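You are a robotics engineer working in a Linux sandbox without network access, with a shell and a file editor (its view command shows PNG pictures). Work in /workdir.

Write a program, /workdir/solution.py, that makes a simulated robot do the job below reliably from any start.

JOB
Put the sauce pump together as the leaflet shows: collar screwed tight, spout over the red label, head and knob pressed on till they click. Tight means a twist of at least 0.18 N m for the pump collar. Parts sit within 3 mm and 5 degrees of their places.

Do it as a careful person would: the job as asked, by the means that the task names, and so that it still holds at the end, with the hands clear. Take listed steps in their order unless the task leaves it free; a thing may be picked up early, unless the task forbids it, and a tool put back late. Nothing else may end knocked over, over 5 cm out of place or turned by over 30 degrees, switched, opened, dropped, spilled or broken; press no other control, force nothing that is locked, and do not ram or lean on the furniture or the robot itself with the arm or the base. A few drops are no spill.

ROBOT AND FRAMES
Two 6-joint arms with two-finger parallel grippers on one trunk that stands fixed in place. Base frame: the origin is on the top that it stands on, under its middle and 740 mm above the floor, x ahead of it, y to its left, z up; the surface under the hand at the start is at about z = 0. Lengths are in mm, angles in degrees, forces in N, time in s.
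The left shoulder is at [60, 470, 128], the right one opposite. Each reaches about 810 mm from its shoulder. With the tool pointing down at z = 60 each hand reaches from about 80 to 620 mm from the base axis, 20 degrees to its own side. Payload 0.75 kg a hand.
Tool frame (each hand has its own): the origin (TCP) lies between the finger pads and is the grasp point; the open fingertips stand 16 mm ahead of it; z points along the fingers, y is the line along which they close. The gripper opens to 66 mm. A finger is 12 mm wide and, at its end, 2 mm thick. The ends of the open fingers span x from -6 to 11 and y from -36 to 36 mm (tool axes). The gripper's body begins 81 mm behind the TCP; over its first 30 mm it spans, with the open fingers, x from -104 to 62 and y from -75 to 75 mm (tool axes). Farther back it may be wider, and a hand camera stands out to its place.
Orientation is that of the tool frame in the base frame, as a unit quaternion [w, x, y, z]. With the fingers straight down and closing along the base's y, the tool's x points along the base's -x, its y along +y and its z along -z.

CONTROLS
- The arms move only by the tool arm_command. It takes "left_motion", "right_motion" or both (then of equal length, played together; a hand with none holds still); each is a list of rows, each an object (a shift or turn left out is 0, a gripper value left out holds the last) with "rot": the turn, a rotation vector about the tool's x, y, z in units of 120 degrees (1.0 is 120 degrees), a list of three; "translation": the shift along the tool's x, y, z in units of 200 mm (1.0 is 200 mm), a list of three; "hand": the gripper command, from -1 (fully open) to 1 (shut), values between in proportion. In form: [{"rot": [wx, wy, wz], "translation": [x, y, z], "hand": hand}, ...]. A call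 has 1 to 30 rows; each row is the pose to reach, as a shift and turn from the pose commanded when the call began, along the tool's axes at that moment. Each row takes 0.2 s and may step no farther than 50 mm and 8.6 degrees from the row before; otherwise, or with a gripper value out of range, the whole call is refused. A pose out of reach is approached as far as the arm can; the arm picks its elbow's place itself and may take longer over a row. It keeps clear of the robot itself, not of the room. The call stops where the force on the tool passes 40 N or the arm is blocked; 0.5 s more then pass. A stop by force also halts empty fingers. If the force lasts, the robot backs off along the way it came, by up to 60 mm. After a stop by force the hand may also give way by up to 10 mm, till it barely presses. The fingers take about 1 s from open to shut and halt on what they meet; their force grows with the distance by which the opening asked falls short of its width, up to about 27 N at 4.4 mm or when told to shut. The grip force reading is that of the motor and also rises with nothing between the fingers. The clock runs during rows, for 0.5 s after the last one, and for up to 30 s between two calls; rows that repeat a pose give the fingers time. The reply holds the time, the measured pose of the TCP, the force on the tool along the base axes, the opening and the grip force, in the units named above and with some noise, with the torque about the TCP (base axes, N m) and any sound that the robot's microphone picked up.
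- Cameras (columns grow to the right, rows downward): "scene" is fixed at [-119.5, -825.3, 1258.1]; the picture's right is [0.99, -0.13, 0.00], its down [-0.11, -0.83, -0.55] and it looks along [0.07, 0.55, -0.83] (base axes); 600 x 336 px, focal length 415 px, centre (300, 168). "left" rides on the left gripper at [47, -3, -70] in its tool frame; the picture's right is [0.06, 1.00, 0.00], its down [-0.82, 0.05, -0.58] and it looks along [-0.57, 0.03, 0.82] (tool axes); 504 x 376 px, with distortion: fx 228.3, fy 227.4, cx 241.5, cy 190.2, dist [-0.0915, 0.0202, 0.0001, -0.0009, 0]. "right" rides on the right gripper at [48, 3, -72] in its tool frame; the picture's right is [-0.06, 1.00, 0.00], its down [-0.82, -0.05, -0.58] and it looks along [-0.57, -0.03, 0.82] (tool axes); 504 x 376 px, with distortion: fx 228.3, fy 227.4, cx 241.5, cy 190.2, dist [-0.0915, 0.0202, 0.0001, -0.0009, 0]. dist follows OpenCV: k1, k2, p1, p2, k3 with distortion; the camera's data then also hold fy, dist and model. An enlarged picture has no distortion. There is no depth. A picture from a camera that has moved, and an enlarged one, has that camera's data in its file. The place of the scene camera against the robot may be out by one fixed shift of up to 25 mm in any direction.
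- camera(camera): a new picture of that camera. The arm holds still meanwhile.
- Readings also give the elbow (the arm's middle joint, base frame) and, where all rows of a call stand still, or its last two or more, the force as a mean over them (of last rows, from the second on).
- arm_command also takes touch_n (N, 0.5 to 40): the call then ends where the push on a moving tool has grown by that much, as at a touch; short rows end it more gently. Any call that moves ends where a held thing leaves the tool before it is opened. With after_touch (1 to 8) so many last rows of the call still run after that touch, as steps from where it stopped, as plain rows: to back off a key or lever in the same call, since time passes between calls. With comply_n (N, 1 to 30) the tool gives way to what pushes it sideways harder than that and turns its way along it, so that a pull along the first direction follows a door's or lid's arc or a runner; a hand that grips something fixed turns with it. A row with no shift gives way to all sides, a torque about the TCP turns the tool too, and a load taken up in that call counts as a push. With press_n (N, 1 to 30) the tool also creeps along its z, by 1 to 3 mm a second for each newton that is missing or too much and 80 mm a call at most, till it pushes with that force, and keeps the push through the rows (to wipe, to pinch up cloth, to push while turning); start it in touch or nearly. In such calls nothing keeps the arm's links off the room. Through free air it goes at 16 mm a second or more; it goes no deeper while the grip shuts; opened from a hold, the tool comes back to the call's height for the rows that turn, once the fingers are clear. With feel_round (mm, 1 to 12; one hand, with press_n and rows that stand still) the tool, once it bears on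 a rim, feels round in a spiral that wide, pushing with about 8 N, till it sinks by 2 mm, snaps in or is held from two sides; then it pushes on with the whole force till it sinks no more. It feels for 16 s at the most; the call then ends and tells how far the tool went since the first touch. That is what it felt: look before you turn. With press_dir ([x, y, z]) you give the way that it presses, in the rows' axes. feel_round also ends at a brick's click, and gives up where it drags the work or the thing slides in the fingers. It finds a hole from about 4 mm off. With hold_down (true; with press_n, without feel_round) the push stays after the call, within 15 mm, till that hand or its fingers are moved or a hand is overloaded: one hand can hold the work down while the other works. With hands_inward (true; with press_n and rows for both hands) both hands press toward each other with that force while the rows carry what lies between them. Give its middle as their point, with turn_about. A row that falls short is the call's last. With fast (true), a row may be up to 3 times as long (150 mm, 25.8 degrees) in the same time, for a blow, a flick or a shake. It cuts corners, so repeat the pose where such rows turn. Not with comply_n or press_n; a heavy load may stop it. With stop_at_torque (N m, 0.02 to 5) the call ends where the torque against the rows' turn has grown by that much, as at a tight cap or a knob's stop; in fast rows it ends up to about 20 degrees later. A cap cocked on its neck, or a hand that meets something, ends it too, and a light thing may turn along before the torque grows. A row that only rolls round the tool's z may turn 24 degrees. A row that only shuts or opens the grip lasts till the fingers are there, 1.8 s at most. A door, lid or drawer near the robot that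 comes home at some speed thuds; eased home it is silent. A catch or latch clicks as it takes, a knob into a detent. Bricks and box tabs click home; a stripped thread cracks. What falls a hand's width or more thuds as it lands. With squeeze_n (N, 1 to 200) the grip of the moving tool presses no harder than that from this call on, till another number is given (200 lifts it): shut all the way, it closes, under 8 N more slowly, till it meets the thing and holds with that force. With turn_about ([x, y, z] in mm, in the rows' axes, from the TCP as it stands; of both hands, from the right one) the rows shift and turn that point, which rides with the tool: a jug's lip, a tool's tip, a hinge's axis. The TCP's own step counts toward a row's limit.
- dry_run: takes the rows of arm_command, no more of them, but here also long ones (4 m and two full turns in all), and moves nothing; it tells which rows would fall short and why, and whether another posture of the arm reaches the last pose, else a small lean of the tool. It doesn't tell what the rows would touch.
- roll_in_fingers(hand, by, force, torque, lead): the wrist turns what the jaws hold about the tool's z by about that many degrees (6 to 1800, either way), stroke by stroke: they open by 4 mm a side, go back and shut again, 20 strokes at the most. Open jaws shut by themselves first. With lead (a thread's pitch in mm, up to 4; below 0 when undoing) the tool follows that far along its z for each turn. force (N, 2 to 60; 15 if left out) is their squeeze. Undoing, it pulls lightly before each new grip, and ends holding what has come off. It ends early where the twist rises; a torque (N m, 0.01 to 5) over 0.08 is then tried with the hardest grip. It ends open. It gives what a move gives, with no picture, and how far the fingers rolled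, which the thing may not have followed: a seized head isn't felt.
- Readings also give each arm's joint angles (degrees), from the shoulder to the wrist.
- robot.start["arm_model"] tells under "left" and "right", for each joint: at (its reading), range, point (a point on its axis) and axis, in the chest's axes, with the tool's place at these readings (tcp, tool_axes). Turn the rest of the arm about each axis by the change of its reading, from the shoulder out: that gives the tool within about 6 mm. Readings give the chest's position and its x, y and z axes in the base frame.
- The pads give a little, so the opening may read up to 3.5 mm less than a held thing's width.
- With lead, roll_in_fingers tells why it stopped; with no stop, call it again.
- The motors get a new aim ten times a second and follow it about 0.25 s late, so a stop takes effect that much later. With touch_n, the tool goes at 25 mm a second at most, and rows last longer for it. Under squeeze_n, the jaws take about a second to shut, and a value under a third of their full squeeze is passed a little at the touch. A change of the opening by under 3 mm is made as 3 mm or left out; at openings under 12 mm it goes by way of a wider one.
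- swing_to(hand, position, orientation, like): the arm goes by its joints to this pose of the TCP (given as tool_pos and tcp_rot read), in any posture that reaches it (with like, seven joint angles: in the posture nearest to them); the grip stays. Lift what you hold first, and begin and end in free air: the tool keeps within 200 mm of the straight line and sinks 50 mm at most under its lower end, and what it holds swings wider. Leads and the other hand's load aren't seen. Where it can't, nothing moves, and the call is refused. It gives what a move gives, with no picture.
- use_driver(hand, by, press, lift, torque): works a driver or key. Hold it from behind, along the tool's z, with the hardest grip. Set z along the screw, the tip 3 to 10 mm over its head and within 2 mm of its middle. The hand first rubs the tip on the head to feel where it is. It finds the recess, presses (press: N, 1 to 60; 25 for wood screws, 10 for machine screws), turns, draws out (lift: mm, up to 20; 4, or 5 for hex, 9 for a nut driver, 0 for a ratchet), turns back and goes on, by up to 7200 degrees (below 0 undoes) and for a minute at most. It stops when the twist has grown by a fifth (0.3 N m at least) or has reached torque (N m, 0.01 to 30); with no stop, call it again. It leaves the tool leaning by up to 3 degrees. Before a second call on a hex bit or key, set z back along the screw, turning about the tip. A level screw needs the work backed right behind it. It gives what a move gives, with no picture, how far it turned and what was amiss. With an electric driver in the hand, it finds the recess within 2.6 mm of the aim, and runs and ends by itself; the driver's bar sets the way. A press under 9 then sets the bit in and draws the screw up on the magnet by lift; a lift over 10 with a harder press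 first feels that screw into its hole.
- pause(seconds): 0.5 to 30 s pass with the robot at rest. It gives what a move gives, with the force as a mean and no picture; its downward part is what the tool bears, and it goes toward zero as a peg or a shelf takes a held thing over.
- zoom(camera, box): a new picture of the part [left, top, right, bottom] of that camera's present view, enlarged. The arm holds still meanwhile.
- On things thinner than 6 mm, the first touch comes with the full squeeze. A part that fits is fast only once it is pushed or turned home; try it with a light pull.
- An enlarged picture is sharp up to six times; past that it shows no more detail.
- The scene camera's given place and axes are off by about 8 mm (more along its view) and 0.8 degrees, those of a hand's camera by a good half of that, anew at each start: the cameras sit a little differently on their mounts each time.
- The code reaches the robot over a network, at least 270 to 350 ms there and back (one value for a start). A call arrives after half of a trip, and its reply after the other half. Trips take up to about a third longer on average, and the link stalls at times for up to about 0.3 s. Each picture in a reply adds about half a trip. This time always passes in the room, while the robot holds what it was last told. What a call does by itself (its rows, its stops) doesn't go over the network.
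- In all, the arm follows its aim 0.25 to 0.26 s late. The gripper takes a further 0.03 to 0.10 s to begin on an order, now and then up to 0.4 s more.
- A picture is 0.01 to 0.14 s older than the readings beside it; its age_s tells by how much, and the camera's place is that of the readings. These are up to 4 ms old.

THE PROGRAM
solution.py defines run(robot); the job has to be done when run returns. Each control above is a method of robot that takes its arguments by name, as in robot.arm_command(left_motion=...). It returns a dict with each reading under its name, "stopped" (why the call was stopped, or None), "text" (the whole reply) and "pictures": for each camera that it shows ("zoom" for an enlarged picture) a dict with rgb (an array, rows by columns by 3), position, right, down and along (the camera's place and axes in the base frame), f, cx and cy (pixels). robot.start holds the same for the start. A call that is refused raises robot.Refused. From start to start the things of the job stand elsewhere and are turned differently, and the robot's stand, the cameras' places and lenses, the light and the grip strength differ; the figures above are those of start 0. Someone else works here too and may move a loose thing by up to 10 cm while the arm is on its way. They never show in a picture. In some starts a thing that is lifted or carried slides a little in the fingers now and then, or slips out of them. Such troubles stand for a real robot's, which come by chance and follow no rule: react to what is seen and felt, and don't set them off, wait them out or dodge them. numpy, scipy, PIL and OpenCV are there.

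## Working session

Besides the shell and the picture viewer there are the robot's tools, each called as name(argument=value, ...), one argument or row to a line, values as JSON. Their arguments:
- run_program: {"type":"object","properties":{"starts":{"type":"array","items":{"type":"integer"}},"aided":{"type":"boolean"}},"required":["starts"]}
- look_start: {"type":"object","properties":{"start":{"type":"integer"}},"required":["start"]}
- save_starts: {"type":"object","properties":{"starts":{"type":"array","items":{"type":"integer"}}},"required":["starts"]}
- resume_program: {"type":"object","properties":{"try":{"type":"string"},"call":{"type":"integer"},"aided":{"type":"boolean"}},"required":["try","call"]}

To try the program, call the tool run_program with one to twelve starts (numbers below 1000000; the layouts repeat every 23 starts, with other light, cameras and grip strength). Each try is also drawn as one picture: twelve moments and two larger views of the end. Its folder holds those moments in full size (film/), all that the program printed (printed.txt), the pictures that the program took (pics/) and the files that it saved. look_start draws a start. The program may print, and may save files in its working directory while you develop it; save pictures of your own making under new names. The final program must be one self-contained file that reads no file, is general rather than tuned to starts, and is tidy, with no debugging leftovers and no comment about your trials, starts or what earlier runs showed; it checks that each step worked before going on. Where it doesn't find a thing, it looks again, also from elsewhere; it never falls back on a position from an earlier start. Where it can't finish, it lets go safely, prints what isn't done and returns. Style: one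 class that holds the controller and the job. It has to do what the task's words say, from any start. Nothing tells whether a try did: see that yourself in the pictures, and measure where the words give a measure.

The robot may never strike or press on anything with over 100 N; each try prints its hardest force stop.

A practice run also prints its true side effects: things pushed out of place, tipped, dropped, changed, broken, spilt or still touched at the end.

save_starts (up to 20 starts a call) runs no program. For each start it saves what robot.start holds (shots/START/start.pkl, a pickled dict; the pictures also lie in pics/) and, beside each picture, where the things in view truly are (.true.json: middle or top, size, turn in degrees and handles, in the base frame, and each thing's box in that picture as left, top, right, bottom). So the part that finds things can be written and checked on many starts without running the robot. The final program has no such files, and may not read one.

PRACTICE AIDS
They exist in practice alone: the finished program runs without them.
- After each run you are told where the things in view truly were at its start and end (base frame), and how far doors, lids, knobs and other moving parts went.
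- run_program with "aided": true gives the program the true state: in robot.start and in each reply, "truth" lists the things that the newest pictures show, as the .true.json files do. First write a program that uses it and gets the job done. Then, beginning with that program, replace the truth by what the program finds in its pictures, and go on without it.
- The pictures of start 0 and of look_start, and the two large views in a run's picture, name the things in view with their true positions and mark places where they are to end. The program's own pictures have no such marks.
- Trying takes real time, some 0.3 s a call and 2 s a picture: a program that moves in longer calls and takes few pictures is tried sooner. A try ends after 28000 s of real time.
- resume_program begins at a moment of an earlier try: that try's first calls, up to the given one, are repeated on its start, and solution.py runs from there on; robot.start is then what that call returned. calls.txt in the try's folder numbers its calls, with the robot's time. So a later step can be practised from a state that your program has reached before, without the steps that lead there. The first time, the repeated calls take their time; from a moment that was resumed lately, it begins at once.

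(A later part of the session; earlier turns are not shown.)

```bash
cd /workdir && cat src/n_looking.py
```

```text
    # ------------------------------------------------------------ looking

    def eye(self, camera, q, errors=None):
        """Where a camera truly is, that of a hand when its joints read q."""
        if camera == 'scene':
            return nudged(camera_pose(self.lenses[camera]), self.scene_error if errors is None else errors)
        arm = self.arms[camera]
        return true_pose(arm, q, arm.errors if errors is None else errors) @ arm.mount

    def view_of(self, camera, picture):
        q = self.arms[camera].q if camera in HANDS else None
        view = make_view(picture, self.eye(camera, q))
        view.camera, view.q = camera, q
        if camera in HANDS:
            view.tool = self.tool(camera)
            view.screens = [(fingers(self.arms[camera].gap), view.tool)]
        return view

    def look(self, camera, points=None, margin=15):
        """A view from a camera: the whole, or enlarged round these points if it can show them."""
        if points is None:
            return self.view_of(camera, self.robot.camera(camera=camera)['pictures'][camera])
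        lens = self.lenses[camera]
        local = apply(inv(self.eye(camera, camera in HANDS and self.arms[camera].q)), points)
        flat = local[:, :2] / np.maximum(local[:, 2:], 10)
        square = np.minimum((flat ** 2).sum(1, keepdims=True), 2)
        flat = flat * np.polyval([*lens.get('dist', [0, 0])[1::-1], 1], square)
        size = np.array(lens['rgb'].shape[1::-1])
        half = lens['f'] * (np.ptp(flat, axis=0) / 2 + margin / max(local[:, 2].min(), 10))
        half = size * np.clip((half / size).max(), 1 / 12, 1 / 2)
        middle = lens['f'] * (flat.min(0) + flat.max(0)) / 2 + [lens['cx'], lens['cy']]
        middle = np.clip(middle, half, size - half)
        box = np.r_[middle - half, middle + half].tolist()
        return self.view_of(camera, self.robot.zoom(camera=camera, box=box)['pictures']['zoom'])

    def vantage(self, hand, point, distance, facing, lean, roll=0):
        """The tool's pose that has the point this far from its camera, clear of the fingers."""
        ahead = self.arms[hand].mount[:3, 3] + distance * apply(turn(-20 * Y), Z)
        return tool_pose(point, facing, lean, roll) @ shift(-ahead)

    def screens(self, *but):
        return [([piece for piece in PARTS[name].shape if piece is not MAT], T)
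                for name, T in self.poses().items() if name not in but]

    def examine(self, camera, name, T, spread, wide=None, ignoring=()):
        """Fits a part, thought to be near T, to an enlarged picture; farther off only if that is clearly better."""
        thing = PARTS[name]
        view = self.look(camera, apply(T, thing.hull), 10 + 2 * norm(spread[0]))
        view.screens = view.screens + self.screens(name, *ignoring) + [(ROBOT[:2], np.eye(4))]
        fits = []
        for phase, (steps, handicap) in itertools.product(
                thing.phases, ((spread, 0), (3 * spread if wide is None else wide, 0.06))):
            fit = fit_pose(view, thing.shape, T @ turn(Z * phase), steps)
            inner = body_points(view, thing, fit.pose)
            fit.view, fit.pose, fit.score = view, fit.pose @ turn(-Z * phase), fit.seen - handicap
            fit.belief = fit.score * looks_like(view, thing, inner) if fit.count > 30 and len(inner) > 8 else 0
            fits.append(fit)
        fit = max(fits, key=lambda fit: fit.score)
        self.note(name, fit, T)
        return fit

    def examine_loose(self, camera, name, T, doubt):
        """Examines a part that rests about so far from T: level, or else propped on something."""
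        thing = PARTS[name]
        middle = shift(apply(T, thing.middle))
        tilts, lean = (0.4, 0.4, doubt * (name != 'ball')), min(30, 600 / thing.radius)
        fit = self.examine(camera, name, T, spread_in(middle, [doubt, doubt, 0.8], tilts, T),
                           spread_in(middle, [2 * doubt, 2 * doubt, 3], np.multiply(tilts, [lean, lean, 2]), T))
        if camera == 'scene':
            ray = fit.pose[:3, 3] - fit.view.pose[:3, 3]
            fit.pose = shift(-ray * np.clip(self.height_over_floor(name, fit.pose), -12, 12) / ray[2]) @ fit.pose
        return fit

    def outlook_from(self, hand, tool, *ignoring):
        """What a hand's camera would have before it with the tool at that pose, without the picture."""
        arm, lens = self.arms[hand], self.lenses[hand]
        screens = [(fingers(arm.gap), tool), (ROBOT[:2], np.eye(4))] + self.screens(arm.held, *ignoring)
        if arm.held:
            screens.append((PARTS[arm.held].shape, tool @ arm.hold))
        return SimpleNamespace(pose=tool @ arm.mount, f=lens['f'], centre=np.array([lens['cx'], lens['cy']]),
                               size=np.array(lens['rgb'].shape[1::-1]), screens=screens)

    def shown(self, hand, tool, name, axes=2):
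        """How well, along its worst of so many base axes, a hand's camera would place a part from there."""
        edges = edges_seen(self.outlook_from(hand, tool, name), PARTS[name].shape, self.places[name])
        slopes = np.einsum('ni,nij->nj', edges.normals, edges.motion)[:, :axes]
        return abs(np.linalg.eigvalsh(slopes.T * np.maximum(edges.weights, 0) @ slopes)[0]) ** 0.25

    def stand_off(self, point, distance, worth, leans=(-20, 0, 20, 40)):
        """Takes the hand that is best for it to look at a point; worth rates a hand and its pose."""
        options = []
        for hand, lean, facing in itertools.product(HANDS, leans, range(0, 360, 30)):
            T = self.vantage(hand, point, distance, facing, lean)
            ease = self.ease(hand, [T])
            if ease > 0.3 and self.free(hand, T, self.obstacles(), OPENING, 25) == 1:
                way = np.abs(readings_for(self.arms[hand], T) - self.arms[hand].q) @ [1, 1, 1, 0.3, 0.3, 0.3]
                options.append((worth(hand, T) * ease ** 0.2 / (1 + way / 600) * self.whim(), hand, T))
        for _, hand, T in sorted(options, key=lambda option: -option[0]):
            if self.reaches(hand, T):
                self.go(hand, T)
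                self.set_gap(hand, OPENING)
                return hand
        return self.stand_off(point, distance + 60, worth) if distance < 400 else None

    def look_closely(self, name, *also, axes=2, leans=(-20, 0, 20, 40)):
        """Takes a hand to where its camera shows a part, and maybe some others, well."""
        thing = PARTS[name]
        point = apply(self.places[name], thing.middle)
        point[2] = max(point[2], PARTS['cylinder'].entry) if name in self.mounted and name != 'lid' else point[2]
        hand = self.stand_off(point, 135 + thing.radius, lambda hand, T: self.shown(hand, T, name, axes) * np.prod(
            [self.shown(hand, T, other_name) ** 0.5 for other_name in also]), leans)
        if not hand:
            raise Trouble(f'no hand can look at the {name}')
        return hand

    # ------------------------------------------------------------ finding the parts

    def floor(self, points, name=None):
        """The height at which a part would rest at these points: on the table, a board, a peg or the lid."""
        heights = np.zeros(len(points))
        for base in {'board', 'mat', 'lid'} & {*BASES, *self.mounted} & {*self.places}:
            top = PARTS[base].shape[0]
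            under = within(top, apply(inv(self.places[base]), points) * [1, 1, 0] + Z * (top.low + 1))
            heights[under] = np.maximum(heights[under], self.places[base][2, 3] + top.profile[:, 1].max())
        for perch in apply(self.places['board'], PERCHES) if name == 'ball' else ():
            heights[norm((points - perch)[:, :2], axis=1) < 6] = perch[2]
        return heights

    def height_over_floor(self, name, T):
        points = apply(T, PARTS[name].middle * [[1, 1, 0]] if name == 'ball' else PARTS[name].hull)
        return (points[:, 2] - self.floor(points, name)).min()

    def known_bodies(self, view, but):
        """Clouds of points for the robot and all that is known to stand on the table and boards."""
        clouds = [apply(T, piece.points) for shape, T in [(ROBOT, np.eye(4)), *self.screens(but)]
                  for piece in shape]
        star = np.vstack([np.eye(3), -np.eye(3)])
        for hand, arm in self.arms.items():
            links = arm_balls(arm, arm.q)
            for balls in (links[:-2], links[-2:], moved_balls(self.tool(hand), hand_balls(arm.gap)))[:2 + (hand != view.camera)]:
                clouds.append((balls[:, None, :3] + balls[:, None, 3:] * star).reshape(-1, 3))
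        return clouds

    def sift(self, view, name, middle, half):
        """The best guesses, with their scores, for each way that a part may rest in a square of the table."""
        thing = PARTS[name]
        grain = norm(middle - view.pose[:3, 3]) / view.f
        explain(view, self.known_bodies(view, name), grain)
        guesses = []
        for k, rest in enumerate(thing.rests):
            period = 360 if k else thing.period
            step = max(2.5 * grain, thing.radius / (9 if period else 20))
            steps = np.arange(-half, half + step, step)
            spots = middle + np.array(np.meshgrid(steps, steps, 0)).reshape(3, -1).T
            spots[:, 2] = self.floor(spots, name) * (name in STEPS)
            centres = spots + apply(rest, thing.middle)
            free = on_table(spots) & in_frame(view, project(view, centres))
            free &= (view.calm[cells_of(view, centres)] < 0.5 * thing.radius + 4) | (spots[:, 2] > BOARD)
            free[free] = distances(centres[free], self.obstacles(name, 'board'), 6) > 5
            if free.any():
                yaws = np.linspace(0, period, int(np.radians(period) * thing.radius / 2 / step) + 1, endpoint=False)
                found = [guess for yaw in yaws for guess in scan(view, thing, shift(middle) @ turn(Z * yaw) @ rest,
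                                                                 spots[free] - middle, step, period / len(yaws) / 2)]
                middles = [apply(T, thing.middle) for _, T in found]
                guesses += [found[k] for k in distinct([score for score, _ in found], middles, thing.radius, 3)]
        view.nearness.clear()
        return guesses

    def square_view(self, camera, middle, half):
        """An enlarged view of a square of the table."""
        top = self.floor(middle + half * np.array(list(itertools.product((-1, 0, 1), (-1, 0, 1), [0])))).max() + 60
        view = self.look(camera, middle + list(itertools.product((-half, half), (-half, half), (0, top))), half / 4)
        view.square = middle, half
        return view

    def pick_out(self, name, views, tries=3):
        """Fits of the best guesses at a part in these views of squares that are worth a closer look, best first."""
        guesses = [(score - 0.12 * (norm(T[:2, 3] - self.last_place(name)[:2]) / 500) ** 2, T)
                   for view in views for score, T in self.sift(view, name, *view.square)]
        fits = []
        for score, T in sorted(guesses, key=lambda guess: -guess[0])[:tries]:
            if score > 0.2 * PARTS[name].shiny and not any(fit.belief > CERTAIN for fit in fits):
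                fits.append(self.examine_loose(views[0].camera, name, T, 3))
        return sorted((fit for fit in fits if fit.belief > 0.28), key=lambda fit: -fit.belief)[:3]

    def last_place(self, name):
        return self.last_seen.get(name, self.places['board' if name in ON_BOARD else 'crock'][:3, 3]) * [1, 1, 0]

    def can_rest(self, name, T):
        """Whether a loose part can be at T: on what is under it, and where nothing else is."""
        points = apply(T, PARTS[name].inside)
        in_bore = 'cylinder' in self.mounted and norm((points.mean(0) - self.places['cylinder'][:3, 3])[:2]) < 25
        return (abs(self.height_over_floor(name, T)) < 14 and not in_bore
                and distances(points, self.obstacles(name, 'board', 'mat'), 5).min() > -4)

    def confirm(self, name, T):
        """Whether a hand's camera shows the part near T. If so, its place is noted."""
        if not self.can_rest(name, T):
            return False
        self.places[name] = T
        try:
            hand = self.look_closely(name, leans=(0, 20, 40))
        except Trouble:
            return False
        finally:
            del self.places[name]
        fits = [self.examine_loose(hand, name, T, 4)]
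        if fits[0].belief < CERTAIN:
            fits += self.pick_out(name, [self.square_view(hand, apply(T, PARTS[name].middle) * [1, 1, 0], 35)], 2)
        fit = max(fits, key=lambda fit: fit.belief * self.can_rest(name, fit.pose))
        if fit.belief > FOUND and self.can_rest(name, fit.pose):
            self.places[name] = fit.pose
        return name in self.places

    def find_from_afar(self, names):
        """Looks for parts with the scene camera, and with a hand's where that leaves a doubt.

        Tells for each of the table's spots how well a part could have been overlooked there."""
        for hand in HANDS:
            self.rest(hand)
        views = [self.square_view('scene', middle, TILE / 2) for middle in TILES]
        doubtful = {}
        for name in names:
            doubtful[name] = self.pick_out(name, views, 8)
            if doubtful[name] and doubtful[name][0].belief > CERTAIN and self.can_rest(name, doubtful[name][0].pose):
                self.places[name] = doubtful.pop(name)[0].pose
        for name, fits in doubtful.items():
            any(self.confirm(name, fit.pose) for fit in fits)
        odds = np.full(len(SPOTS), 0.1)
        for view in views:
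            middle, half = view.square
            grain = norm(middle - view.pose[:3, 3]) / view.f
            explain(view, self.known_bodies(view, None), grain)
            odd = cv2.GaussianBlur((texture_of(view, middle) & view.unknown).astype(np.float32), (0, 0), 6 / grain)
            shown = (np.abs(SPOTS - middle).max(1) <= half) & in_frame(view, project(view, SPOTS))
            cells = cells_of(view, SPOTS[shown] + 12 * Z)
            odds[shown] = 0.004 + cv2.dilate(odd, np.ones((int(20 / grain),) * 2))[cells] ** 2 + 0.1 * ~view.unknown[cells]
        return odds

    def find(self, names, looks=10):
        """Looks all over the table for these parts: from afar, then with the hands where the odds are best."""
        def missing():
            return [name for name in SEARCH_ORDER if name in names and name not in self.places]

        def in_sight(hand, tool):
            view = self.outlook_from(hand, tool)
            return unhidden(view, spots[square], view.screens)

        odds = self.find_from_afar(missing())
        spots = SPOTS + np.outer(self.floor(SPOTS) + 12, Z)
        odds *= distances(spots, self.obstacles('board'), 5) > 0
        odds *= ~within(PARTS['crock'].shape[0], apply(inv(self.places['crock']), spots * [1, 1, 0] + 3 * Z)) | (spots[:, 2] > 100)
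        squares = cdist(SPOTS, SPOTS, 'chebyshev') <= 60
        for _ in range(looks):
            if not missing():
                break
            chances = odds * sum(1 / (1 + (norm(SPOTS - self.last_place(name), axis=1) / 150) ** 3) for name in missing())
            best = np.argmax(squares @ chances)
            square = squares[best]
            hand = self.stand_off(spots[best], 240, lambda hand, T: 1e-9 + chances[square] @ in_sight(hand, T) * (2 - T[2, 2]))
            odds[square] *= np.where(in_sight(hand, self.tool(hand)), 0.05, 0.4) if hand else 0
            print('look', SPOTS[best], hand, missing(), file=LOG)
            if hand:
                view = self.square_view(hand, SPOTS[best], 70)
                for name, fits in [(name, self.pick_out(name, [view])) for name in missing()]:
                    any(self.confirm(name, fit.pose) for fit in fits if fit.belief > SURE)

    def find_pump(self):
        """Looks for the crock, and all that is on it, round where it stood."""
        for hand in HANDS:
            self.rest(hand)
        name = 'lid' if self.mounted else 'crock'
        T = self.places[name]
        fit = max((self.examine('scene', name, shift(step) @ T, spread_of([20, 20, 0.5], [0.3, 0.3, 8]), ignoring=self.mounted)
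                   for step in itertools.product((0, -65, 65), (0, -65, 65), [0])), key=lambda fit: fit.score)
        if fit.score > FOUND and norm(gap_between(T, fit.pose)) > 5:
            self.move_pump(gap_between(T, fit.pose) * [1, 1, 0, 0, 0, 1], T[:3, 3])

    def find_label(self, views):
        """Turns the crock's axes so that its red label is on the side of -y."""
        spots = np.array([(x, -56.5, z) for x in range(-30, 31, 6) for z in range(30, 95, 6)], float)
        for attempt in range(3):
            sides = [self.places['crock'] @ turn(Z * yaw) for yaw in (0, 180)]
            reds = [max([0] + [np.mean(in_frame(view, project(view, apply(T, spots)))
                                       * (colours_of(view)[cells_of(view, apply(T, spots))] == RED))
                               for view in views if unit(apply(inv(T), view.pose[:3, 3]) - spots[0])[1] < -0.15])
                    for T in sides]
            print('label', np.round(reds, 2), file=LOG)
            if max(reds) > 0.15 + 2 * min(reds):
                self.places['crock'] = sides[np.argmax(reds)]
                return
            T = sides[attempt % 2]
            hand = self.stand_off(apply(T, spots.mean(0)), 250, lambda hand, P: 1 + P[:3, 2] @ T[:3, 1])
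            views = views + [self.look(hand or 'scene')]
        raise Trouble('the red label is not to be seen')

    # ------------------------------------------------------------ calibration

    def find_bases(self):
        """Finds the two boards, the crock and the leaflet in the scene camera's pictures. Tells the sightings."""
        view, sightings = self.look('scene'), []
        for name in (*BASES, 'leaflet'):
            guesses = [guess for middle in TILES - 110 * X * (name == 'leaflet')
                       for guess in self.sift(view, name, middle, TILE / 2)
                       if all(norm((guess[1] - T)[:2, 3]) > 120 for n, T in self.places.items() if n != name)]
            fits = [self.examine('scene', name, T, spread_of(9, [1, 1, 4]))
                    for _, T in sorted(guesses, key=lambda guess: -guess[0])[:3]]
            fit = max(fits, key=lambda fit: fit.belief)
            print(name, np.round([g[0] for g in sorted(guesses, key=lambda guess: -guess[0])[:4]], 2), np.round([f.belief for f in fits], 2), file=LOG)
            sightings += [(fit.view, name, fit)] * (name in BASES)
            foot = on_level(fit.view, project(fit.view, fit.pose[:3, 3]), 0)
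            self.places[name] = shift(foot) @ turn(Z * heading(fit.pose[:3, 0]))
        return sightings

    def survey_postures(self, hand, count=8):
        """Postures, as unlike as may be, from which the hand's camera sees the boards or the crock."""
        arm, rng, options = self.arms[hand], np.random.default_rng(0), []
        obstacles = self.obstacles()
        for name in BASES * 150:
            point = self.places[name][:3, 3]
            facing, lean, roll = rng.uniform([-70, -20, -150], [70, 40, 150])
            T = self.vantage(hand, point, rng.uniform(300, 430), heading(point - arm.shoulder) + facing, lean, roll)
            q = joints_for(arm, T)
            if (joint_margin(q) > 8 and 190 < T[2, 3] < 350 and -5 < q[0] * arm.side * np.sign(-arm.shoulder[1]) < 150
                    and self.room(hand, q, obstacles, enough=60) > 55):
                options.append(q)
        chosen = options[:1]
        scaled = np.array(options) / np.std(options, axis=0)
        while len(chosen) < count:
            chosen.append(options[cdist(scaled, chosen / np.std(options, axis=0)).min(1).argmax()])
        return sorted(chosen, key=lambda q: q[5])

    def adjust(self, sightings):
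        """Finds the errors of the arms and the scene camera that best agree with these sightings."""
        sizes = np.r_[ARM_ERRORS, ARM_ERRORS, SCENE_ERRORS, [50, 50, 5] * len(BASES)]
        views = {id(view): view for view, _, _ in sightings}
        terms = []
        for view, name, fit in sightings:
            shake = spread_of(0.3, 0.07, fit.pose[:3, 3] - view.pose[:3, 3]) * (1 if view.camera in HANDS else 0.3)
            terms.append((id(view), name, inv(view.pose) @ fit.pose,
                          inv(np.linalg.cholesky(fit.cover + shake @ shake.T))))

        def unpack(p):
            *errors, moves = np.split(p * sizes, np.cumsum([len(ARM_ERRORS)] * 2 + [6]))
            return (dict(zip((*HANDS, 'scene'), errors)),
                    {name: nudged(self.places[name], np.array([x, y, 0, 0, 0, yaw]))
                     for name, (x, y, yaw) in zip(BASES, moves.reshape(-1, 3))})

        @functools.lru_cache(maxsize=500)
        def eye(key, errors):
            return self.eye(views[key].camera, views[key].q, np.array(errors))

        def misfits(p):
            errors, places = unpack(p)
            return np.concatenate([p] + [
                weigh @ gap_between(eye(key, tuple(errors[views[key].camera])) @ local, places[name])
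                for key, name, local, weigh in terms])

        p = np.zeros(len(sizes))
        for scale in (30, 2):
            r = least_squares(misfits, p, loss='cauchy', f_scale=scale, max_nfev=6); p = r.x
        print('adjust', np.round(norm(r.fun[len(p):].reshape(-1, 6), axis=1), 1), '\n', np.round(p, 1), file=LOG)
        errors, places = unpack(p)
        self.scene_error = errors['scene']
        for hand, arm in self.arms.items():
            arm.errors = errors[hand]
        self.places.update(places)

    def calibrate(self):
        """Learns where the cameras truly sit and how far the arms are from their readings."""
        for hand, arm in self.arms.items():
            view = self.look(hand)
            view.pose, view.screens = arm.mount, []
            arm.mount = inv(fit_pose(view, fingers(arm.gap), np.eye(4), spread_of(5, 0.5)).pose) @ arm.mount
            self.travel(hand, HOME)
        from_afar, views = self.find_bases(), []
        for hand in HANDS:
            for q in self.survey_postures(hand):
                self.travel(hand, q)
                views.append(self.look(hand))
            self.travel(hand, HOME)
        for shifts, turns in ((14, 3.5), (3, 0.7)):
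            sightings = list(from_afar)
            for view in views:
                view.pose = self.eye(view.camera, view.q)
                sightings += self.sight_bases(view, shifts, turns)
            self.adjust(sightings)
        return views + [self.look('scene', apply(self.places['crock'], PARTS['crock'].hull))]

    def sight_bases(self, view, shifts, turns):
        """Fits the boards and the crock to a hand's view: first all as one, then each by itself."""
        eye, arm = view.pose[:3, 3], self.arms[view.camera]
        screens = [(fingers(arm.gap), view.pose @ inv(arm.mount)), (ROBOT[:2], np.eye(4))]
        view.screens = screens
        T = shift(on_level(view, view.centre, 0))
        near = [name for name in BASES if norm(self.places[name][:3, 3] - eye) < 650]
        if not near:
            return []
        whole = [piece for name in near for piece in placed(PARTS[name].shape, inv(T) @ self.places[name])]
        spread = spread_of(shifts, turns, T[:3, 3] - eye)
        guess = search_pose(view, whole, search_pose(view, whole, T, spread), spread * 0.3)
        moved = refine_pose([view], whole, T, spread * 5, guess, (4, 4, 3, 3)).pose @ inv(T)
        sightings = []
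        for name in near:
            view.screens = screens + [(PARTS[n].shape, moved @ self.places[n]) for n in near if n != name]
            fit = refine_pose([view], PARTS[name].shape, moved @ self.places[name], spread_of(15, 5), reaches=(3, 2, 2))
            if fit.seen > 0.4 and fit.count > 40:
                sightings.append((view, name, fit))
        print(view.camera, [(n, round(float(f.seen), 2), f.count) for _, n, f in sightings], file=LOG)
        view.maps, view.nearness = {}, {}
        return sightings
```

```bash
cd /workdir && cat src/o_planning.py src/p_handling.py
```

```text
    # ------------------------------------------------------------ planning

    def seat(self, name):
        """The pose in which a part is to end."""
        thing = PARTS[name]
        top = apply(self.places[thing.mate], Z * PARTS[thing.mate].hull[:, 2].max())
        return shift([*top[:2], thing.seat]) @ turn(Z * heading(self.places['crock'][:3, 0]))

    def ease(self, hand, poses):
        """Up to 1: how well an arm reaches these tool poses, one after the other; 0 or less if it doesn't."""
        postures = np.array([readings_for(self.arms[hand], T) for T in poses])
        if np.ptp(postures, axis=0).max() > 60:
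            return 0
        return min(1, min(map(joint_margin, postures)) / 15) * (1 - np.abs(postures[0, [3, 5]]).sum() / 2500)

    def free(self, hand, T, obstacles, gap, enough, load=None):
        """From 0 to 1: the share of the room wanted that the arm has with its tool at T."""
        room = self.room(hand, readings_for(self.arms[hand], T), obstacles, gap, load, enough)
        return np.clip(room / enough + 1e-6, 0, 1)

    def ease_of_taking(self, hand, name, T, gap):
        if T[2, 2] > -0.3 or apply(T, hand_balls(gap)[:, :3])[:, 2].min() < 0.5:
            return 0
        hover = T @ shift(-HOVER * Z)
        ease = self.ease(hand, [T, hover, shift(HOVER * Z) @ T])
        if ease <= 0 or self.free(hand, T, self.obstacles(), gap, 0.5) < 1:
            return 0
        return (ease * self.free(hand, shift(9 * Z) @ T, self.obstacles(name), gap, 9)
                * self.free(hand, hover, self.obstacles(), OPENING, 10))

    def ease_at_pump(self, hand, T, gap, rise=0):
        ease = self.ease(hand, [T, shift(Z * (rise + 30)) @ T])
        if ease <= 0 or self.free(hand, T, self.obstacles(*STEPS[1:]), gap, 1.5) < 1:
            return 0
        return ease * self.free(hand, T, self.obstacles('crock', *self.mounted), gap, 25) ** 0.5

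    def depth_of_putting(self, hand, name, T, gap):
        """How far above its seat, where the tool is at T, a part must be let go to keep the fingers off the rest."""
        thing = PARTS[name]
        balls = moved_balls(T, hand_balls(gap))
        pump = [(PARTS[n].shape, self.places[n]) for n in self.mounted]
        for height in np.arange(thing.loose, thing.entry, 1.5) - thing.seat:
            if clearance(balls + [0, 0, height, 0], pump, 2) > 1:
                return height
        return thing.entry - thing.seat

    def ease_of_putting(self, hand, name, hold, spin, gap):
        """How well a part that lies so in the tool's axes can be put in, turned by spin from its seat."""
        thing = PARTS[name]
        T = self.seat(name) @ turn(Z * spin) @ inv(hold)
        lifted = max(thing.loose, thing.entry - 20) if name in SINKING else thing.loose
        awry = abs(wrap(spin)) / 180 * (thing.period == 360)
        ease = self.ease_at_pump(hand, shift(Z * (lifted - thing.seat)) @ T, gap, thing.entry - lifted)
        return ease * (1 - 0.2 * awry ** 0.3)

    @staticmethod
    def spins(name):
        return range(0, 360, 180 if name == 'lid' else 15)

    def grips_on(self, name):
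        """All ways of holding a part where it rests, the likeliest first; pose is the tool's in the part's axes."""
        thing, T = PARTS[name], self.places[name]
        grips = []
        for end in (T, T @ shift(2 * thing.middle) @ turn(180 * X))[:1 + (name == 'spring')]:
            for (rank, (height, width)), lean, shallow, spare, azimuth in itertools.product(
                    enumerate(thing.holds), LEANS, (0, 3.5), (20, 10), range(0, 360, 15)):
                pose = grip_pose(azimuth, lean, height, shallow)
                down = -(end[2, :3] @ pose[:3, 2])
                if down > 0.3:
                    promise = (1 - abs(lean) / 200) * down ** 0.15 * 0.9 ** rank * (1 - shallow / 15) * (spare / 20) ** 0.3
                    promise *= min(1, 0.3 + abs(lean + 29) / 40) if name in SINKING else 1
                    grips.append(SimpleNamespace(promise=promise * self.whim() ** 0.5, part=end, pose=pose, width=width, azimuth=azimuth,
                                                 gap=min(width + spare, OPENING), kind=(lean, height, shallow)))
        return sorted(grips, key=lambda grip: -grip.promise)

    def choose_grip(self, name):
        """The hand and grip that can best take a part and put it in; none if there is no such grip."""
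        @functools.lru_cache(maxsize=None)
        def putting(hand, kind, azimuth, gap):
            hold = inv(grip_pose(azimuth, *kind))
            return max(self.ease_of_putting(hand, name, hold, spin, gap) for spin in self.spins(name))

        def worth(hand, grip):
            if name in SINKING and grip.kind[1] < 30:
                return 0
            return putting(hand, grip.kind, grip.azimuth * bool(PARTS[name].period), grip.width + 10)

        return self.best_grip(name, worth)

    def best_grip(self, name, use):
        """The hand and grip that can best take a part, where use rates from 0 to 1 what they can then do with it."""
        best, least = None, 0.02
        for grip, hand in itertools.product(self.grips_on(name), HANDS):
            if 0.88 * grip.promise < least:
                break
            T = grip.part @ grip.pose
            taking = self.ease_of_taking(hand, name, T, grip.gap)
            if grip.promise * taking > least:
                worth = grip.promise * taking * use(hand, grip)
                if worth > least and self.reaches(hand, T @ shift(-HOVER * Z), T, shift(HOVER * Z) @ T, T):
                    best, least = SimpleNamespace(**vars(grip), hand=hand, taking=taking, worth=worth), worth
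        return best

    def outlook(self, hand, name, T):
        """A free pose of the tool near T from which its camera sees a part well, past the one that it holds."""
        scale = max(1, PARTS[self.arms[hand].held].radius / 50) if self.arms[hand].held else 1
        options = [(0, T)]
        for step in itertools.product((0, 25, 50, 100, -25, -50), (0, -30, 30, -70, 70), (0, 50)):
            step = scale * apply(turn(Z * (heading(T[:3, 1]) - 90)), step)
            there = shift(step) @ T
            if self.ease(hand, [there, T]) > 0.1 and self.free(hand, there, self.obstacles(), None, 14, self.load(hand)) == 1:
                options.append((self.shown(hand, there, name) / (1 + norm(step) / 300 / scale) * self.whim(), there))
        return max(options, key=lambda option: option[0])[1]

    def plan_stroke(self, name, point, facings, gap, angle):
        """The hand, and its pose in a part's axes, that can turn the part farthest toward an angle, and how far."""
        best = (0,)
        for lean in LEANS[:7]:
            for hand, facing in itertools.product(HANDS, facings):
                grips = [turn(Z * np.sign(angle) * a) @ tool_pose(point, facing, lean) @ shift(-PAD) for a in range(0, 360, 15)]
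                eases = [self.ease_at_pump(hand, self.places[name] @ grip, gap) for grip in grips] * 2 + [0]
                for first in range(1 if PARTS[name].period else 24):
                    run = min(22, next(k for k, ease in enumerate(eases[first:]) if ease < 0.3))
                    reach = min(abs(angle), 15 * (run - 1))
                    worth = reach * (1 - abs(lean) / 90) * max(eases[first], 0) ** 0.1
                    best = max(best, (worth, hand, grips[first], reach * np.sign(angle)), key=lambda option: option[0])
            if best[0] > 0.6 * min(abs(angle), 300):
                break
        if best[0] <= 0:
            raise Trouble(f'no hand can turn the {name}')
        return best[1:]

    # ------------------------------------------------------------ handling

    def see(self, hand, name, doubt):
        """Sees anew where a loose part is, thought to be about so far from its known place."""
        fit = self.examine_loose(hand, name, self.places[name], doubt)
        if fit.belief < SURE:
            raise Trouble(f'the {name} is not where it was', name)
        self.places[name] = fit.pose

    def move_pump(self, step, about):
        for name in ('crock', *self.mounted):
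            self.places[name] = nudged(self.places[name], step, about)

    def see_pump(self, hand, name):
        """Sees anew where a part of the pump is; the rest moves with it."""
        T = self.places[name]
        top = shift(apply(T, Z * PARTS[name].hull[:, 2].max()))
        fit = self.examine(hand, name, T, spread_in(top, [2.5, 2.5, 0.7], [0.4, 0.4, 1.5], T))
        if fit.score < SURE:
            raise Trouble(f'the {name} is not where it was', 'crock')
        self.move_pump(gap_between(top, fit.pose @ inv(T) @ top) * [1, 1, 0, 0, 0, name in ('crock', 'lid')], top[:3, 3])

    def see_hold(self, hand):
        """Sees how the part lies in the fingers; tells how far its foot was from where it was thought."""
        arm, tool = self.arms[hand], self.tool(hand)
        if arm.gap < 4:
            raise Trouble(f'the {arm.held} has slipped out')
        T = tool @ arm.hold
        turns = np.array([1, 2, 1.5]) * (arm.held != 'ball')
        fit = self.examine(hand, arm.held, T, spread_in(tool @ shift(PAD), [1, 0.4, 0.7], turns, T),
                           spread_in(tool @ shift(PAD), [4, 1, 4], 3 * turns, T))
        before = arm.hold
        if fit.score > 0.25:
            arm.hold = inv(self.tool(hand)) @ fit.pose
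        return norm((arm.hold - before)[:3, 3])

    def hover(self, name, grip):
        """Takes the open hand to over a part and looks at it. Tells whether the grip is still good."""
        self.places[name] = grip.part
        self.go(grip.hand, grip.part @ grip.pose @ shift(-HOVER * Z))
        self.set_gap(grip.hand, OPENING)
        self.see(grip.hand, name, 4)
        return self.ease_of_taking(grip.hand, name, self.places[name] @ grip.pose, grip.gap) > 0.5 * grip.taking

    def take(self, name, grip):
        """Picks up a part over which the hand hovers."""
        hand, arm = grip.hand, self.arms[grip.hand]
        self.slide(hand, self.places[name] @ grip.pose @ shift(-25 * Z))
        self.see(hand, name, 1.5)
        self.set_gap(hand, grip.gap)
        T = self.places[name] @ grip.pose
        self.steer(hand, T @ shift(-25 * Z), 2)
        self.slide(hand, T, 5)
        self.steer(hand, T, 1.5 if grip.gap > grip.width + 10 else 2.5)
        print('at grip', gap_between(self.tool(hand), T), file=LOG)
        self.set_gap(hand, 0)
        print('gap', arm.gap, grip.width, self.reply[hand + '_gripper_force'], file=LOG)
        if not -4 < arm.gap - grip.width < 2:
            self.back_off(hand, grip.gap)
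            raise Trouble(f'the fingers missed the {name}')
        arm.held, arm.hold = name, inv(self.tool(hand)) @ self.places.pop(name)
        arm.hold = shift(-Y * apply(arm.hold @ grip.pose, PAD)[1]) @ arm.hold
        self.slide(hand, shift(HOVER * Z) @ self.tool(hand))
        self.see_hold(hand)

    def fetch(self, name):
        """Picks a part up with the hand that is to put it in, and tells that hand."""
        for _ in range(5):
            grip = self.choose_grip(name)
            if not grip:
                raise Trouble(f'no hand can take the {name} where it lies')
            print('grip', name, grip.hand, grip.kind, grip.gap, round(grip.worth, 2), file=LOG)
            if self.hover(name, grip):
                self.take(name, grip)
                return grip.hand
        raise Trouble(f'no grip on the {name} holds good')

    def offer(self, hand):
        """Brings the held part to just over its mate; tells the tool's pose with the part seated."""
        arm = self.arms[hand]
        name, thing = arm.held, PARTS[arm.held]
        rise = thing.entry - thing.seat
        spin = max(self.spins(name), key=lambda spin: self.ease_of_putting(hand, name, arm.hold, spin, arm.gap))

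        def over(height):
            return shift(Z * height) @ self.seat(name) @ turn(Z * spin) @ inv(arm.hold)

        clear = max(rise, self.places[thing.mate][2, 3] + PARTS[thing.mate].hull[:, 2].max() - thing.seat) + 20
        self.go(hand, self.outlook(hand, thing.mate, over(clear)))
        self.see_hold(hand)
        self.see_pump(hand, thing.mate)
        self.go(hand, over(clear))
        self.see_hold(hand)
        for _ in range(3):
            self.slide(hand, over(rise + 7))
            self.steer(hand, over(rise + 7))
            if self.see_hold(hand) < 1.2:
                break
        self.slide(hand, over(rise + 3), 2)
        self.steer(hand, over(rise + 3), 1.2)
        return over(0)

    def put(self, hand):
        """Puts the held part on its mate and lets go. One that sticks part way is left there, never pulled."""
        arm = self.arms[hand]
        name, thing = arm.held, PARTS[arm.held]
        T = self.offer(hand)
        rise, end = thing.entry - thing.seat, thing.loose - thing.seat
        lowest = self.depth_of_putting(hand, name, T, round(arm.gap) + 10) if name in SINKING else end
        bottom = lowest - 4 * (lowest == end and name not in INSIDE)

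        def stands():
            return (self.tool(hand) @ arm.hold)[2, 3] - thing.seat

        height = rise + 3
        while height > bottom:
            height = max(bottom, height - (6 if rise - height < 24 or height < lowest + 20 else 15))
            there = shift(Z * height) @ T
            self.glide(hand, there, 3, touching=True)
            for _ in range(3):
                if stands() > 3 + max(height, lowest):
                    self.settle(hand, there, touching=True)
            self.note2(hand, there, f'h{height:.0f}')
            if stands() > 7 + max(height, lowest):
                break
        self.see_hold(hand)
        if stands() > (2.7 if name == 'lid' else max(rise - 3, lowest + 3)):
            self.slide(hand, shift(Z * (rise + 25)) @ T, 5, touching=True)
            raise Trouble(f'the {name} would not go in')
        self.places[name], arm.held = shift(Z * stands()) @ self.seat(name) @ turn(Z * self.spin_of(T @ arm.hold)), None
        self.mounted.append(name)
        self.slide(hand, self.tool(hand), touching=True)
        self.back_off(hand, arm.gap + (8 if name == 'ball' else 12))

    def spin_of(self, T):
        """How far an upright part at T is turned from the crock."""
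        return wrap(heading(T[:3, 0]) - heading(self.places['crock'][:3, 0]))

    def press(self, name):
        """Presses a part straight down with the fingertips, harder and harder, till it clicks or is home."""
        height, gap = PARTS[name].face
        top = apply(self.places[name], Z * height)
        options = [(self.ease_at_pump(hand, T, gap) * (1 - abs(lean) / 60) * self.whim(), hand, T)
                   for lean in LEANS[:5] for hand in HANDS for facing in range(0, 360, 30)
                   for T in [tool_pose(top, facing, lean) @ shift([-3.7 - 5 * np.sign(lean), 0, -16])]]
        worth, hand, T = max(options, key=lambda option: option[0])
        if worth <= 0:
            raise Trouble(f'no hand reaches the {name}')
        self.go(hand, shift(35 * Z) @ T)
        self.set_gap(hand, OPENING)
        self.see_pump(hand, name)
        aim = T = shift(apply(self.places[name], Z * height) - top) @ T
        home = T[2, 3] + PARTS[name].seat - self.places[name][2, 3]
        self.set_gap(hand, gap)
        self.slide(hand, shift(6 * Z) @ T, 5)
        self.steer(hand, shift(6 * Z) @ T, 1.2)
        self.clicked.discard(name)
        trim = np.zeros(6)
        while name not in self.clicked:
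            lag, high = gap_between(aim, self.tool(hand)), self.tool(hand)[2, 3] - home
            if high < -4 or lag[2] > (45 if high > 2.2 - self.failures or name in CLICKING else 16):
                break
            trim = np.clip(trim - 0.6 * lag * [1, 1, 0, 1, 1, 0], -8, 8)
            aim = shift(-3 * Z) @ aim
            moved = self.glide(hand, nudged(aim, trim), 3, touching=True)
            self.note2(hand, aim, f'press {aim[2, 3] - home:.0f}')
            if not moved:
                break
        self.places[name][2, 3] = PARTS[name].seat + max(0, self.tool(hand)[2, 3] - home)
        self.slide(hand, shift(30 * Z) @ T, 5, touching=True)

    def screw(self):
        """Screws the collar down, stroke by stroke, till it is tight."""
        hand, grip, stroke = self.plan_stroke('collar', 16 * Z, [0], OPENING, -360)
        print('screw', hand, stroke, angle_between(-Z, grip[:3, 2]), file=LOG)
        self.go(hand, shift(35 * Z) @ self.places['collar'] @ grip)
        self.set_gap(hand, OPENING)
        self.see_pump(hand, 'collar')
        start = self.places['collar']
        self.slide(hand, start @ grip, 5)
        count = int(-stroke / 50) + 1
        turned, stalled = 0, False
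        for _ in range(int(-1500 / stroke) + 5):
            self.steer(hand, start @ grip, 1.2)
            self.set_gap(hand, 0)
            for angle in np.linspace(0, stroke, count + 1)[1:]:
                T = start @ shift(Z * (angle * PITCH / 360 - 3)) @ turn(Z * angle) @ grip
                free = self.swivel(hand, start[:3, 3], T, stroke / count, touching=True, stop_at_torque=0.25)
                self.note2(hand, T, f'a{angle:.0f} {turned - angle:.0f}')
                if not free:
                    break
            twist = 0 if free else -self.reply[hand + '_wrist_torque'][2]
            angle = wrap(heading(self.tool(hand)[:3, 1]) - heading((start @ grip)[:3, 1]) - angle) + angle
            start[2, 3] = max(start[2, 3] + angle * PITCH / 360, PARTS['collar'].seat)
            turned -= angle
            if twist > TIGHT or stalled and not free and angle > -25:
                return self.back_off(hand, OPENING)
            stalled = not free
            self.set_gap(hand, OPENING)
            self.swivel(hand, start[:3, 3], start @ grip, -angle)
        self.back_off(hand, OPENING)
        raise Trouble('the collar does not come tight')

    def point_spout(self):
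        """Turns the head by its spout till that points over the label."""
        for _ in range(6):
            hand = self.look_closely('head', 'lid', leans=(-20, 0))
            self.see_pump(hand, 'lid')
            T = self.places['head']
            fit = self.examine(hand, 'head', T, spread_in(T, 0.7, [0.4, 0.4, 4], T))
            if fit.score < SURE:
                raise Trouble('the head is not where it was')
            start = self.places['head'] = shift([*fit.pose[:2, 3], T[2, 3]]) @ turn(Z * heading(fit.pose[:3, 0]))
            angle = -self.spin_of(start)
            print('spout off', angle, file=LOG)
            if abs(angle) < 2:
                return
            hand, grip, stroke = self.plan_stroke('head', SPOUT, [90, -90], 30, angle)
            self.go(hand, shift(40 * Z) @ start @ grip)
            self.set_gap(hand, 30)
            self.slide(hand, start @ grip, 5)
            self.set_gap(hand, 0)
            self.places['head'] = start @ turn(Z * stroke)
            self.swivel(hand, start[:3, 3], self.places['head'] @ grip, stroke)
            self.steer(hand, self.places['head'] @ grip)
            self.back_off(hand, 30)
        raise Trouble('the spout would not stay over the label')
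```

```bash
cd /workdir && cat src/q_job.py dev/dbg.py dev/lib.py dev/s.py dev/l.sh tmp/l1.py
```

```text
    # ------------------------------------------------------------ the job

    def inspect(self, name):
        """Sees whether a part, which may have slid down since, is on its mate; tells how far above its seat."""
        thing = PARTS[name]
        beneath = 'crock' if name == 'lid' else 'lid'
        hand = self.look_closely(name, beneath, axes=3, leans=(0, 20, 40))
        self.see_pump(hand, beneath)
        fall = max(0, self.places[name][2, 3] - thing.loose)
        fit = max((self.examine(hand, name, T, spread_in(T, [0.7, 0.7, 2.5], [0.5, 0.5, 2], T), spread_in(T, [3, 3, 6], 5, T))
                   for drop in np.linspace(fall, 0, int(fall / 7 + 1.5)) for T in [shift(-drop * Z) @ self.places[name]]),
                  key=lambda fit: fit.score)
        off = fit.pose[:3, 3] - self.seat(name)[:3, 3]
        print('inspect', name, off.round(1), round(angle_between(Z, fit.pose[:3, 2]), 1), file=LOG)
        if fit.score < SURE:
            raise Trouble(f'the {name} is not to be seen on the {thing.mate}', name if self.failures else None)
        if norm(off[:2]) > 5 or angle_between(Z, fit.pose[:3, 2]) > 10 or name == 'lid' and off[2] > 2.5:
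            self.mounted.remove(name)
            self.places[name] = fit.pose
            raise Trouble(f'the {name} does not sit on the {thing.mate}')
        self.places[name] = shift(Z * off[2]) @ self.seat(name) @ turn(Z * self.spin_of(fit.pose))
        return off[2]

    def look_down_bore(self, name):
        """Makes sure that a part is in the cylinder: it shows there, or else nowhere else."""
        mouth = self.seat('cylinder')[:3, 3] + Z * PARTS['cylinder'].face[0]
        hand = self.stand_off(mouth, 130, lambda hand, T: 1, [-20])
        self.places[name] = self.seat(name)
        if hand:
            self.see_pump(hand, 'cylinder')
            if self.examine(hand, name, self.places[name], spread_of([0.5, 0.5, 2], 0), ignoring=['lid']).score > GLIMPSE[name]:
                return
        del self.places[name]
        self.last_seen[name] = mouth
        self.find([name], 4)
        if name in self.places:
            self.mounted.remove(name)
            raise Trouble(f'the {name} has fallen beside the cylinder')
        self.places[name] = self.seat(name)

    def finish(self, name):
        """Brings a part that is on its mate home, and makes sure of it."""
        if name in INSIDE:
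            return self.look_down_bore(name)
        high = self.inspect(name)
        if name == 'collar':
            self.screw()
            high = self.inspect(name)
        elif high > 1.5 and name != 'lid' or name in CLICKING and name not in self.clicked:
            self.press(name)
            high = self.inspect(name)
        if high > 3:
            raise Trouble(f'the {name} is not home')
        if name in CLICKING and name not in self.clicked and self.failures < 2:
            raise Trouble(f'the {name} has not clicked')
        self.places[name][2, 3] = PARTS[name].seat
        if name in CLICKING:
            self.point_spout()

    def fit_in(self, name):
        """Does what is left to do for one part."""
        if name not in self.mounted:
            holders = [hand for hand, arm in self.arms.items() if arm.held == name]
            if not holders and name not in self.places:
                self.find([name], 10 + 5 * self.failures)
                if name not in self.places:
                    raise Trouble(f'the {name} is nowhere to be seen')
            self.put(holders[0] if holders else self.fetch(name))
        self.finish(name)

    def recover(self, trouble):
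        """Brings the hands clear and what is known up to date after a step has gone wrong."""
        for hand, arm in self.arms.items():
            self.set_gap(hand, 0 if arm.held else min(arm.gap + 10, OPENING))
            if arm.held and arm.gap < 4:
                self.last_seen[arm.held], arm.held = self.tool(hand)[:3, 3], None
                self.set_gap(hand, OPENING)
            if self.room(hand, arm.q, self.obstacles(), load=self.load(hand)) < 10:
                self.glide(hand, shift(30 * Z) @ self.tool(hand) if arm.held else self.tool(hand) @ shift(-30 * Z))
        if trouble.lost == 'crock':
            self.find_pump()
        elif trouble.lost:
            self.last_seen[trouble.lost] = self.places.pop(trouble.lost)[:3, 3]
            self.mounted = [name for name in self.mounted if name != trouble.lost]

    def run(self):
        if not self.places:
            self.find_label(self.calibrate())
            self.find(STEPS)
            self.stage('found')
        for name in STEPS[STEPS.index(self.step) if self.step else 0:]:
            self.step = name
            for self.failures in range(6):
                try:
                    self.fit_in(name)
                    self.step = STEPS[(STEPS.index(name) + 1) % 9]
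                    self.stage(name)
                    break
                except Trouble as trouble:
                    print('TROUBLE', trouble, file=LOG)
                    self.stage('trouble')
                    self.recover(trouble)
            else:
                print('Not done:', ', '.join(STEPS[STEPS.index(name):]))
                break
        for hand in HANDS:
            self.rest(hand)
import pickle,time
np.set_printoptions(precision=2,suppress=True,linewidth=170)
TRUE={'crock':'sauce crock','lid':'crock lid','cylinder':'pump cylinder','ball':'valve ball','spring':'pump spring','piston':'pump piston','ring':'portion ring','collar':'pump collar','head':'spout head','knob':'pump knob','board':'blue peg board'}
def P(*a): print(*a,file=LOG)
class Spy:
    def __init__(s,robot): s.r=robot; s.start=robot.start; s.Refused=robot.Refused; s.truth={}; s.note(robot.start); s.last=None; s.n=0
    def note(s,r):
        if 'truth' in r:
            t=r['truth']; t=t if isinstance(t,list) else t['things']
            s.truth.update({a['name']:a for a in t})
    def __getattr__(s,k):
        def f(**kw):
            s.n+=1; r=getattr(s.r,k)(**kw); s.note(r); s.last=r; return r
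        return f
    def pose(s,n):
        t=s.truth.get(TRUE.get(n))
        return t and shift([*t['centre'][:2],t['foot_top_z'][0]])@turn(Z*t['yaw'])
def slim(view): return dict(rgb=view.rgb,f=view.f,cx=view.centre[0]+.5,cy=view.centre[1]+.5,pose=view.pose,camera=view.camera,tool=getattr(view,'tool',None))
import os,glob
def dump_state(J,tag):
    d={k:v for k,v in J.__dict__.items() if k not in('robot','sightings','note','note2','stage','tiles')}
    pickle.dump((d,J.robot.truth,J.robot.n),open(f'state_{tag}.pkl','wb')); P('STATE',tag,'call',J.robot.n)
def load_state(robot,path):
    J=PumpJob.__new__(PumpJob); d,truth,n=pickle.load(open(path,'rb')); J.__dict__.update(d); J.robot=robot; robot.truth={**truth,**robot.truth}; robot.n=n; return J
def drawfit(view,shape,T,col=(0,255,0),im=None):
    im=view.rgb[...,::-1].copy() if im is None else im
    e=edges_seen(view,shape,T,pitch=7)
    for p,a in zip(e.pixels,e.along): cv2.line(im,tuple(((p-a)*16).astype(int)),tuple(((p+a)*16).astype(int)),col,1,cv2.LINE_AA,4)
    return im
def watch(J):
    os.makedirs('fits',exist_ok=True); k=[0]
    def note(name,fit,T):
        k[0]+=1; v=fit.view; im=drawfit(v,PARTS[name].shape,fit.pose); tag=f'{J.robot.n:04d}_{k[0]:03d}_{name}'
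        cv2.putText(im,f'{tag} {fit.score:.2f}',(4,18),0,0.6,(0,255,255),2); cv2.imwrite(f'fits/{tag}.jpg',im)
        t=J.robot.truth.get(TRUE.get(name)); m=apply(fit.pose,PARTS[name].middle)
        P('  fit',J.robot.n,name,v.camera,'%.2f/%.2f'%(fit.score,fit.belief),fit.count,'moved',np.r_[m-apply(T,PARTS[name].middle),gap_between(T,fit.pose)[3:]].round(1),'tilt %.1f'%angle_between(Z,fit.pose[:3,2]),*(('vs truth',(m-t['centre']).round(1),t['tilt']) if t else ()))
        if getattr(J,'keep',0): pickle.dump((dict(slim(v),gap=J.arms[v.camera].gap if v.camera in HANDS else 0),name,T,fit.pose,J.poses(),t),open(f'fits/{tag}.pkl','wb'))
    J.note=note; J.note2=lambda hand,T,tag: st(J,hand,T,tag)
def tr(J,*names):
    for n in names:
        t=J.robot.truth.get(TRUE[n]); P('  TRUE',n,t and (t['centre'],t['foot_top_z'],t['yaw'],t['tilt']))
def st(J,hand,T=None,tag=''):
    r=J.reply; P('  st',tag,J.robot.n,'lag',gap_between(T,J.tool(hand)).round(1) if T is not None else '', 'F',r.get(hand+'_mean force') or r[hand+'_ft_force'],'M',r[hand+'_wrist_torque'],'gap',r[hand+'_finger_gap'],r['stopped'] or '',[l for l in r['text'].splitlines() if 'sound' in l.lower() or 'heard' in l.lower()])


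def harness(robot,state=None,keep=0,fn=None):
    import traceback
    robot=Spy(robot); J=load_state(robot,state) if state else PumpJob(robot); watch(J); J.keep=keep
    if state: J.step=getattr(J,'step',None); J.take_in(dict(robot.start,text='')) if 'left_tool_pos' in robot.start else 0
    def stage(tag):
        P('cpu %.0f mem %d'%(time.process_time(),__import__('resource').getrusage(0).ru_maxrss>>10)); dump_state(J,f'{robot.n}_{tag}')
        if tag in TRUE: tr(J,tag,'crock')
        if tag=='found' and robot.truth:
            off=J.places['crock'][:3,3]-robot.pose('crock')[:3,3]; P('off',off,'yaw',wrap(heading(J.places['crock'][:3,0])-robot.truth[TRUE['crock']]['yaw']))
            for n in ('board',*STEPS):
                t=robot.truth.get(TRUE[n])
                if t: P('  ERR',n,t['centre'],t['tilt'],(apply(J.places[n],PARTS[n].middle)-t['centre']-off).round(1) if n in J.places else None, round(angle_between(Z,J.places[n][:3,2])) if n in J.places else '')
    J.stage=stage
    try: (fn or PumpJob.run)(J); P('END')
    except Exception: P('CRASH',traceback.format_exc()[-1500:]); dump_state(J,'crash')
import glob,pickle,sys; sys.path.insert(0,"/workdir/dev")
import build; _s=build.source().replace("open('log.txt', 'w', buffering=1)",'sys.stdout'); open('/tmp/all.py','w').write(_s); exec(compile(_s,'/tmp/all.py','exec'))
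sys.path.insert(0,'/workdir'); from tools_mont import mont
np.set_printoptions(precision=2,suppress=True,linewidth=160)
def picpose(p):
    T=np.eye(4); R=np.array([p['right'],p['down'],p['along']]).T; u,_,v=np.linalg.svd(R); T[:3,:3]=u@v; T[:3,3]=p['position']; return T
def viewof(p): return make_view(p,picpose(p))
def draw(view,items,k=1,dots=False):
    im=cv2.resize(view.rgb[...,::-1].copy(),None,fx=k,fy=k,interpolation=cv2.INTER_CUBIC)
    for shape,T,col in items:
        e=edges_seen(view,shape,T,pitch=5)
        for p,a in zip(e.pixels,e.along):
            p=(p+0.5)*k-0.5
            cv2.line(im,tuple(((p-a)*16).astype(int)),tuple(((p+a)*16).astype(int)),col,1,cv2.LINE_AA,4)
    return im
def readpose(r,h):
    q=r[h+'_tcp_rot']; T=np.eye(4); T[:3,:3]=Rotation.from_quat([*q[1:],q[0]]).as_matrix(); T[:3,3]=r[h+'_tool_pos']; return T
def truthpose(t,foot=True):
    return shift([*t['centre'][:2],t['foot_top_z'][0] if foot else t['centre'][2]])@turn(Z*t['yaw'])
def unslim(d):
    v=make_view(dict(rgb=d['rgb'],f=d['f'],cx=d['cx'],cy=d['cy']),d['pose']); v.camera=d['camera']; v.tool=d.get('tool')
    if v.tool is not None: v.screens=[(fingers(d.get('gap',66)),v.tool)]
    return v
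TRUE={'crock':'sauce crock','lid':'crock lid','cylinder':'pump cylinder','ball':'valve ball','spring':'pump spring','piston':'pump piston','ring':'portion ring','collar':'pump collar','head':'spout head','knob':'pump knob','board':'blue peg board'}
def offline(path):
    J=PumpJob.__new__(PumpJob); d,truth,n=pickle.load(open(path,'rb')); J.__dict__.update(d); J.truth=truth
    for a in J.arms.values(): a.q=HOME.copy(); a.gap=66
    return J
import sys,glob,re
# s.py runprefix : one-line-per-event summary
for d in sorted(glob.glob('/workdir/runs/'+sys.argv[1]+'*')):
    L=open(d+'/log.txt').read().splitlines(); out=[]; last=''
    for i,l in enumerate(L):
        if l.startswith('grip'): w=l.split(); out.append(' '.join(w[1:]).replace(', ',',').replace('left','L').replace('right','R'))
        elif l.startswith('TROUBLE'): out.append(f'\n   !! {l[8:]} @'+next((x.split()[-1] for x in L[i:] if x.startswith('STATE')),'?'))
        elif l.startswith('screw'): out.append(l.replace('screw','scr')[:22])
        elif l.startswith('spout'): out.append('sp%.1f'%float(l.split()[-1]))
        elif l.startswith('stopped') and 'torque' not in l: out.append('\n   '+l[:110])
        elif l.startswith('  ERR'):
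            m=re.search(r'\] \d+ (\[.*\]|None)',l)
            if m.group(1)=='None' or max(abs(float(x)) for x in m.group(1).strip('[]').split())>6: out.append('ERR '+l.split()[1]+' '+m.group(1))
        elif l.startswith('CRASH'): out.append('\n   CRASH '+' | '.join(x.strip() for x in L[-8:-1] if 'File' in x or 'Error' in x or 'Trouble' in x)[-300:])
        elif l.startswith('cpu'): last=l
        elif l.startswith('END'): out.append('END')
    print(d.split('/')[-1],last,'; '.join(out))
#!/bin/bash
# l.sh rundir [from-pattern]  : compact log
f=/workdir/runs/$1/log.txt
awk -v p="${2:-STATE .*found}" '$0~p{on=1} on' $f | cut -c1-${W:-170}
import sys; sys.path.insert(0,'dev')
from lib import *
R=np.array([[1,1],[-1,1]])/2**.5
class Fake:
    def __init__(s,st): s.start=st
    def camera(s,camera): return s.start
    def zoom(s,camera,box):
        p=dict(s.start['pictures']['scene']); k=600/(box[2]-box[0])
        p['rgb']=cv2.warpAffine(p['rgb'],np.array([[k,0,-k*box[0]+(k-1)/2],[0,k,-k*box[1]+(k-1)/2]]),(600,336),flags=cv2.INTER_CUBIC)
        p['f']*=k; p['cx']=(p['cx']-box[0])*k; p['cy']=(p['cy']-box[1])*k
        return {'pictures':{'zoom':p}}
import time
for s in map(int,sys.argv[1:]):
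    J=PumpJob(Fake(pickle.load(open(f'shots/{s}/start.pkl','rb'))))
    for a in J.arms.values(): pass
    t=time.time(); J.find_bases(); T=J.places['leaflet']
    print('==',s,(R@T[:2,3]).round(),(R@(T-J.places['crock'])[:2,3]).round(),round(heading(T[:3,0])),round(time.time()-t))
    cv2.imwrite(f'tmp/lf_{s:02d}.jpg',draw(J.look('scene'),[(PARTS['leaflet'].shape,T,(0,0,255))]))
```

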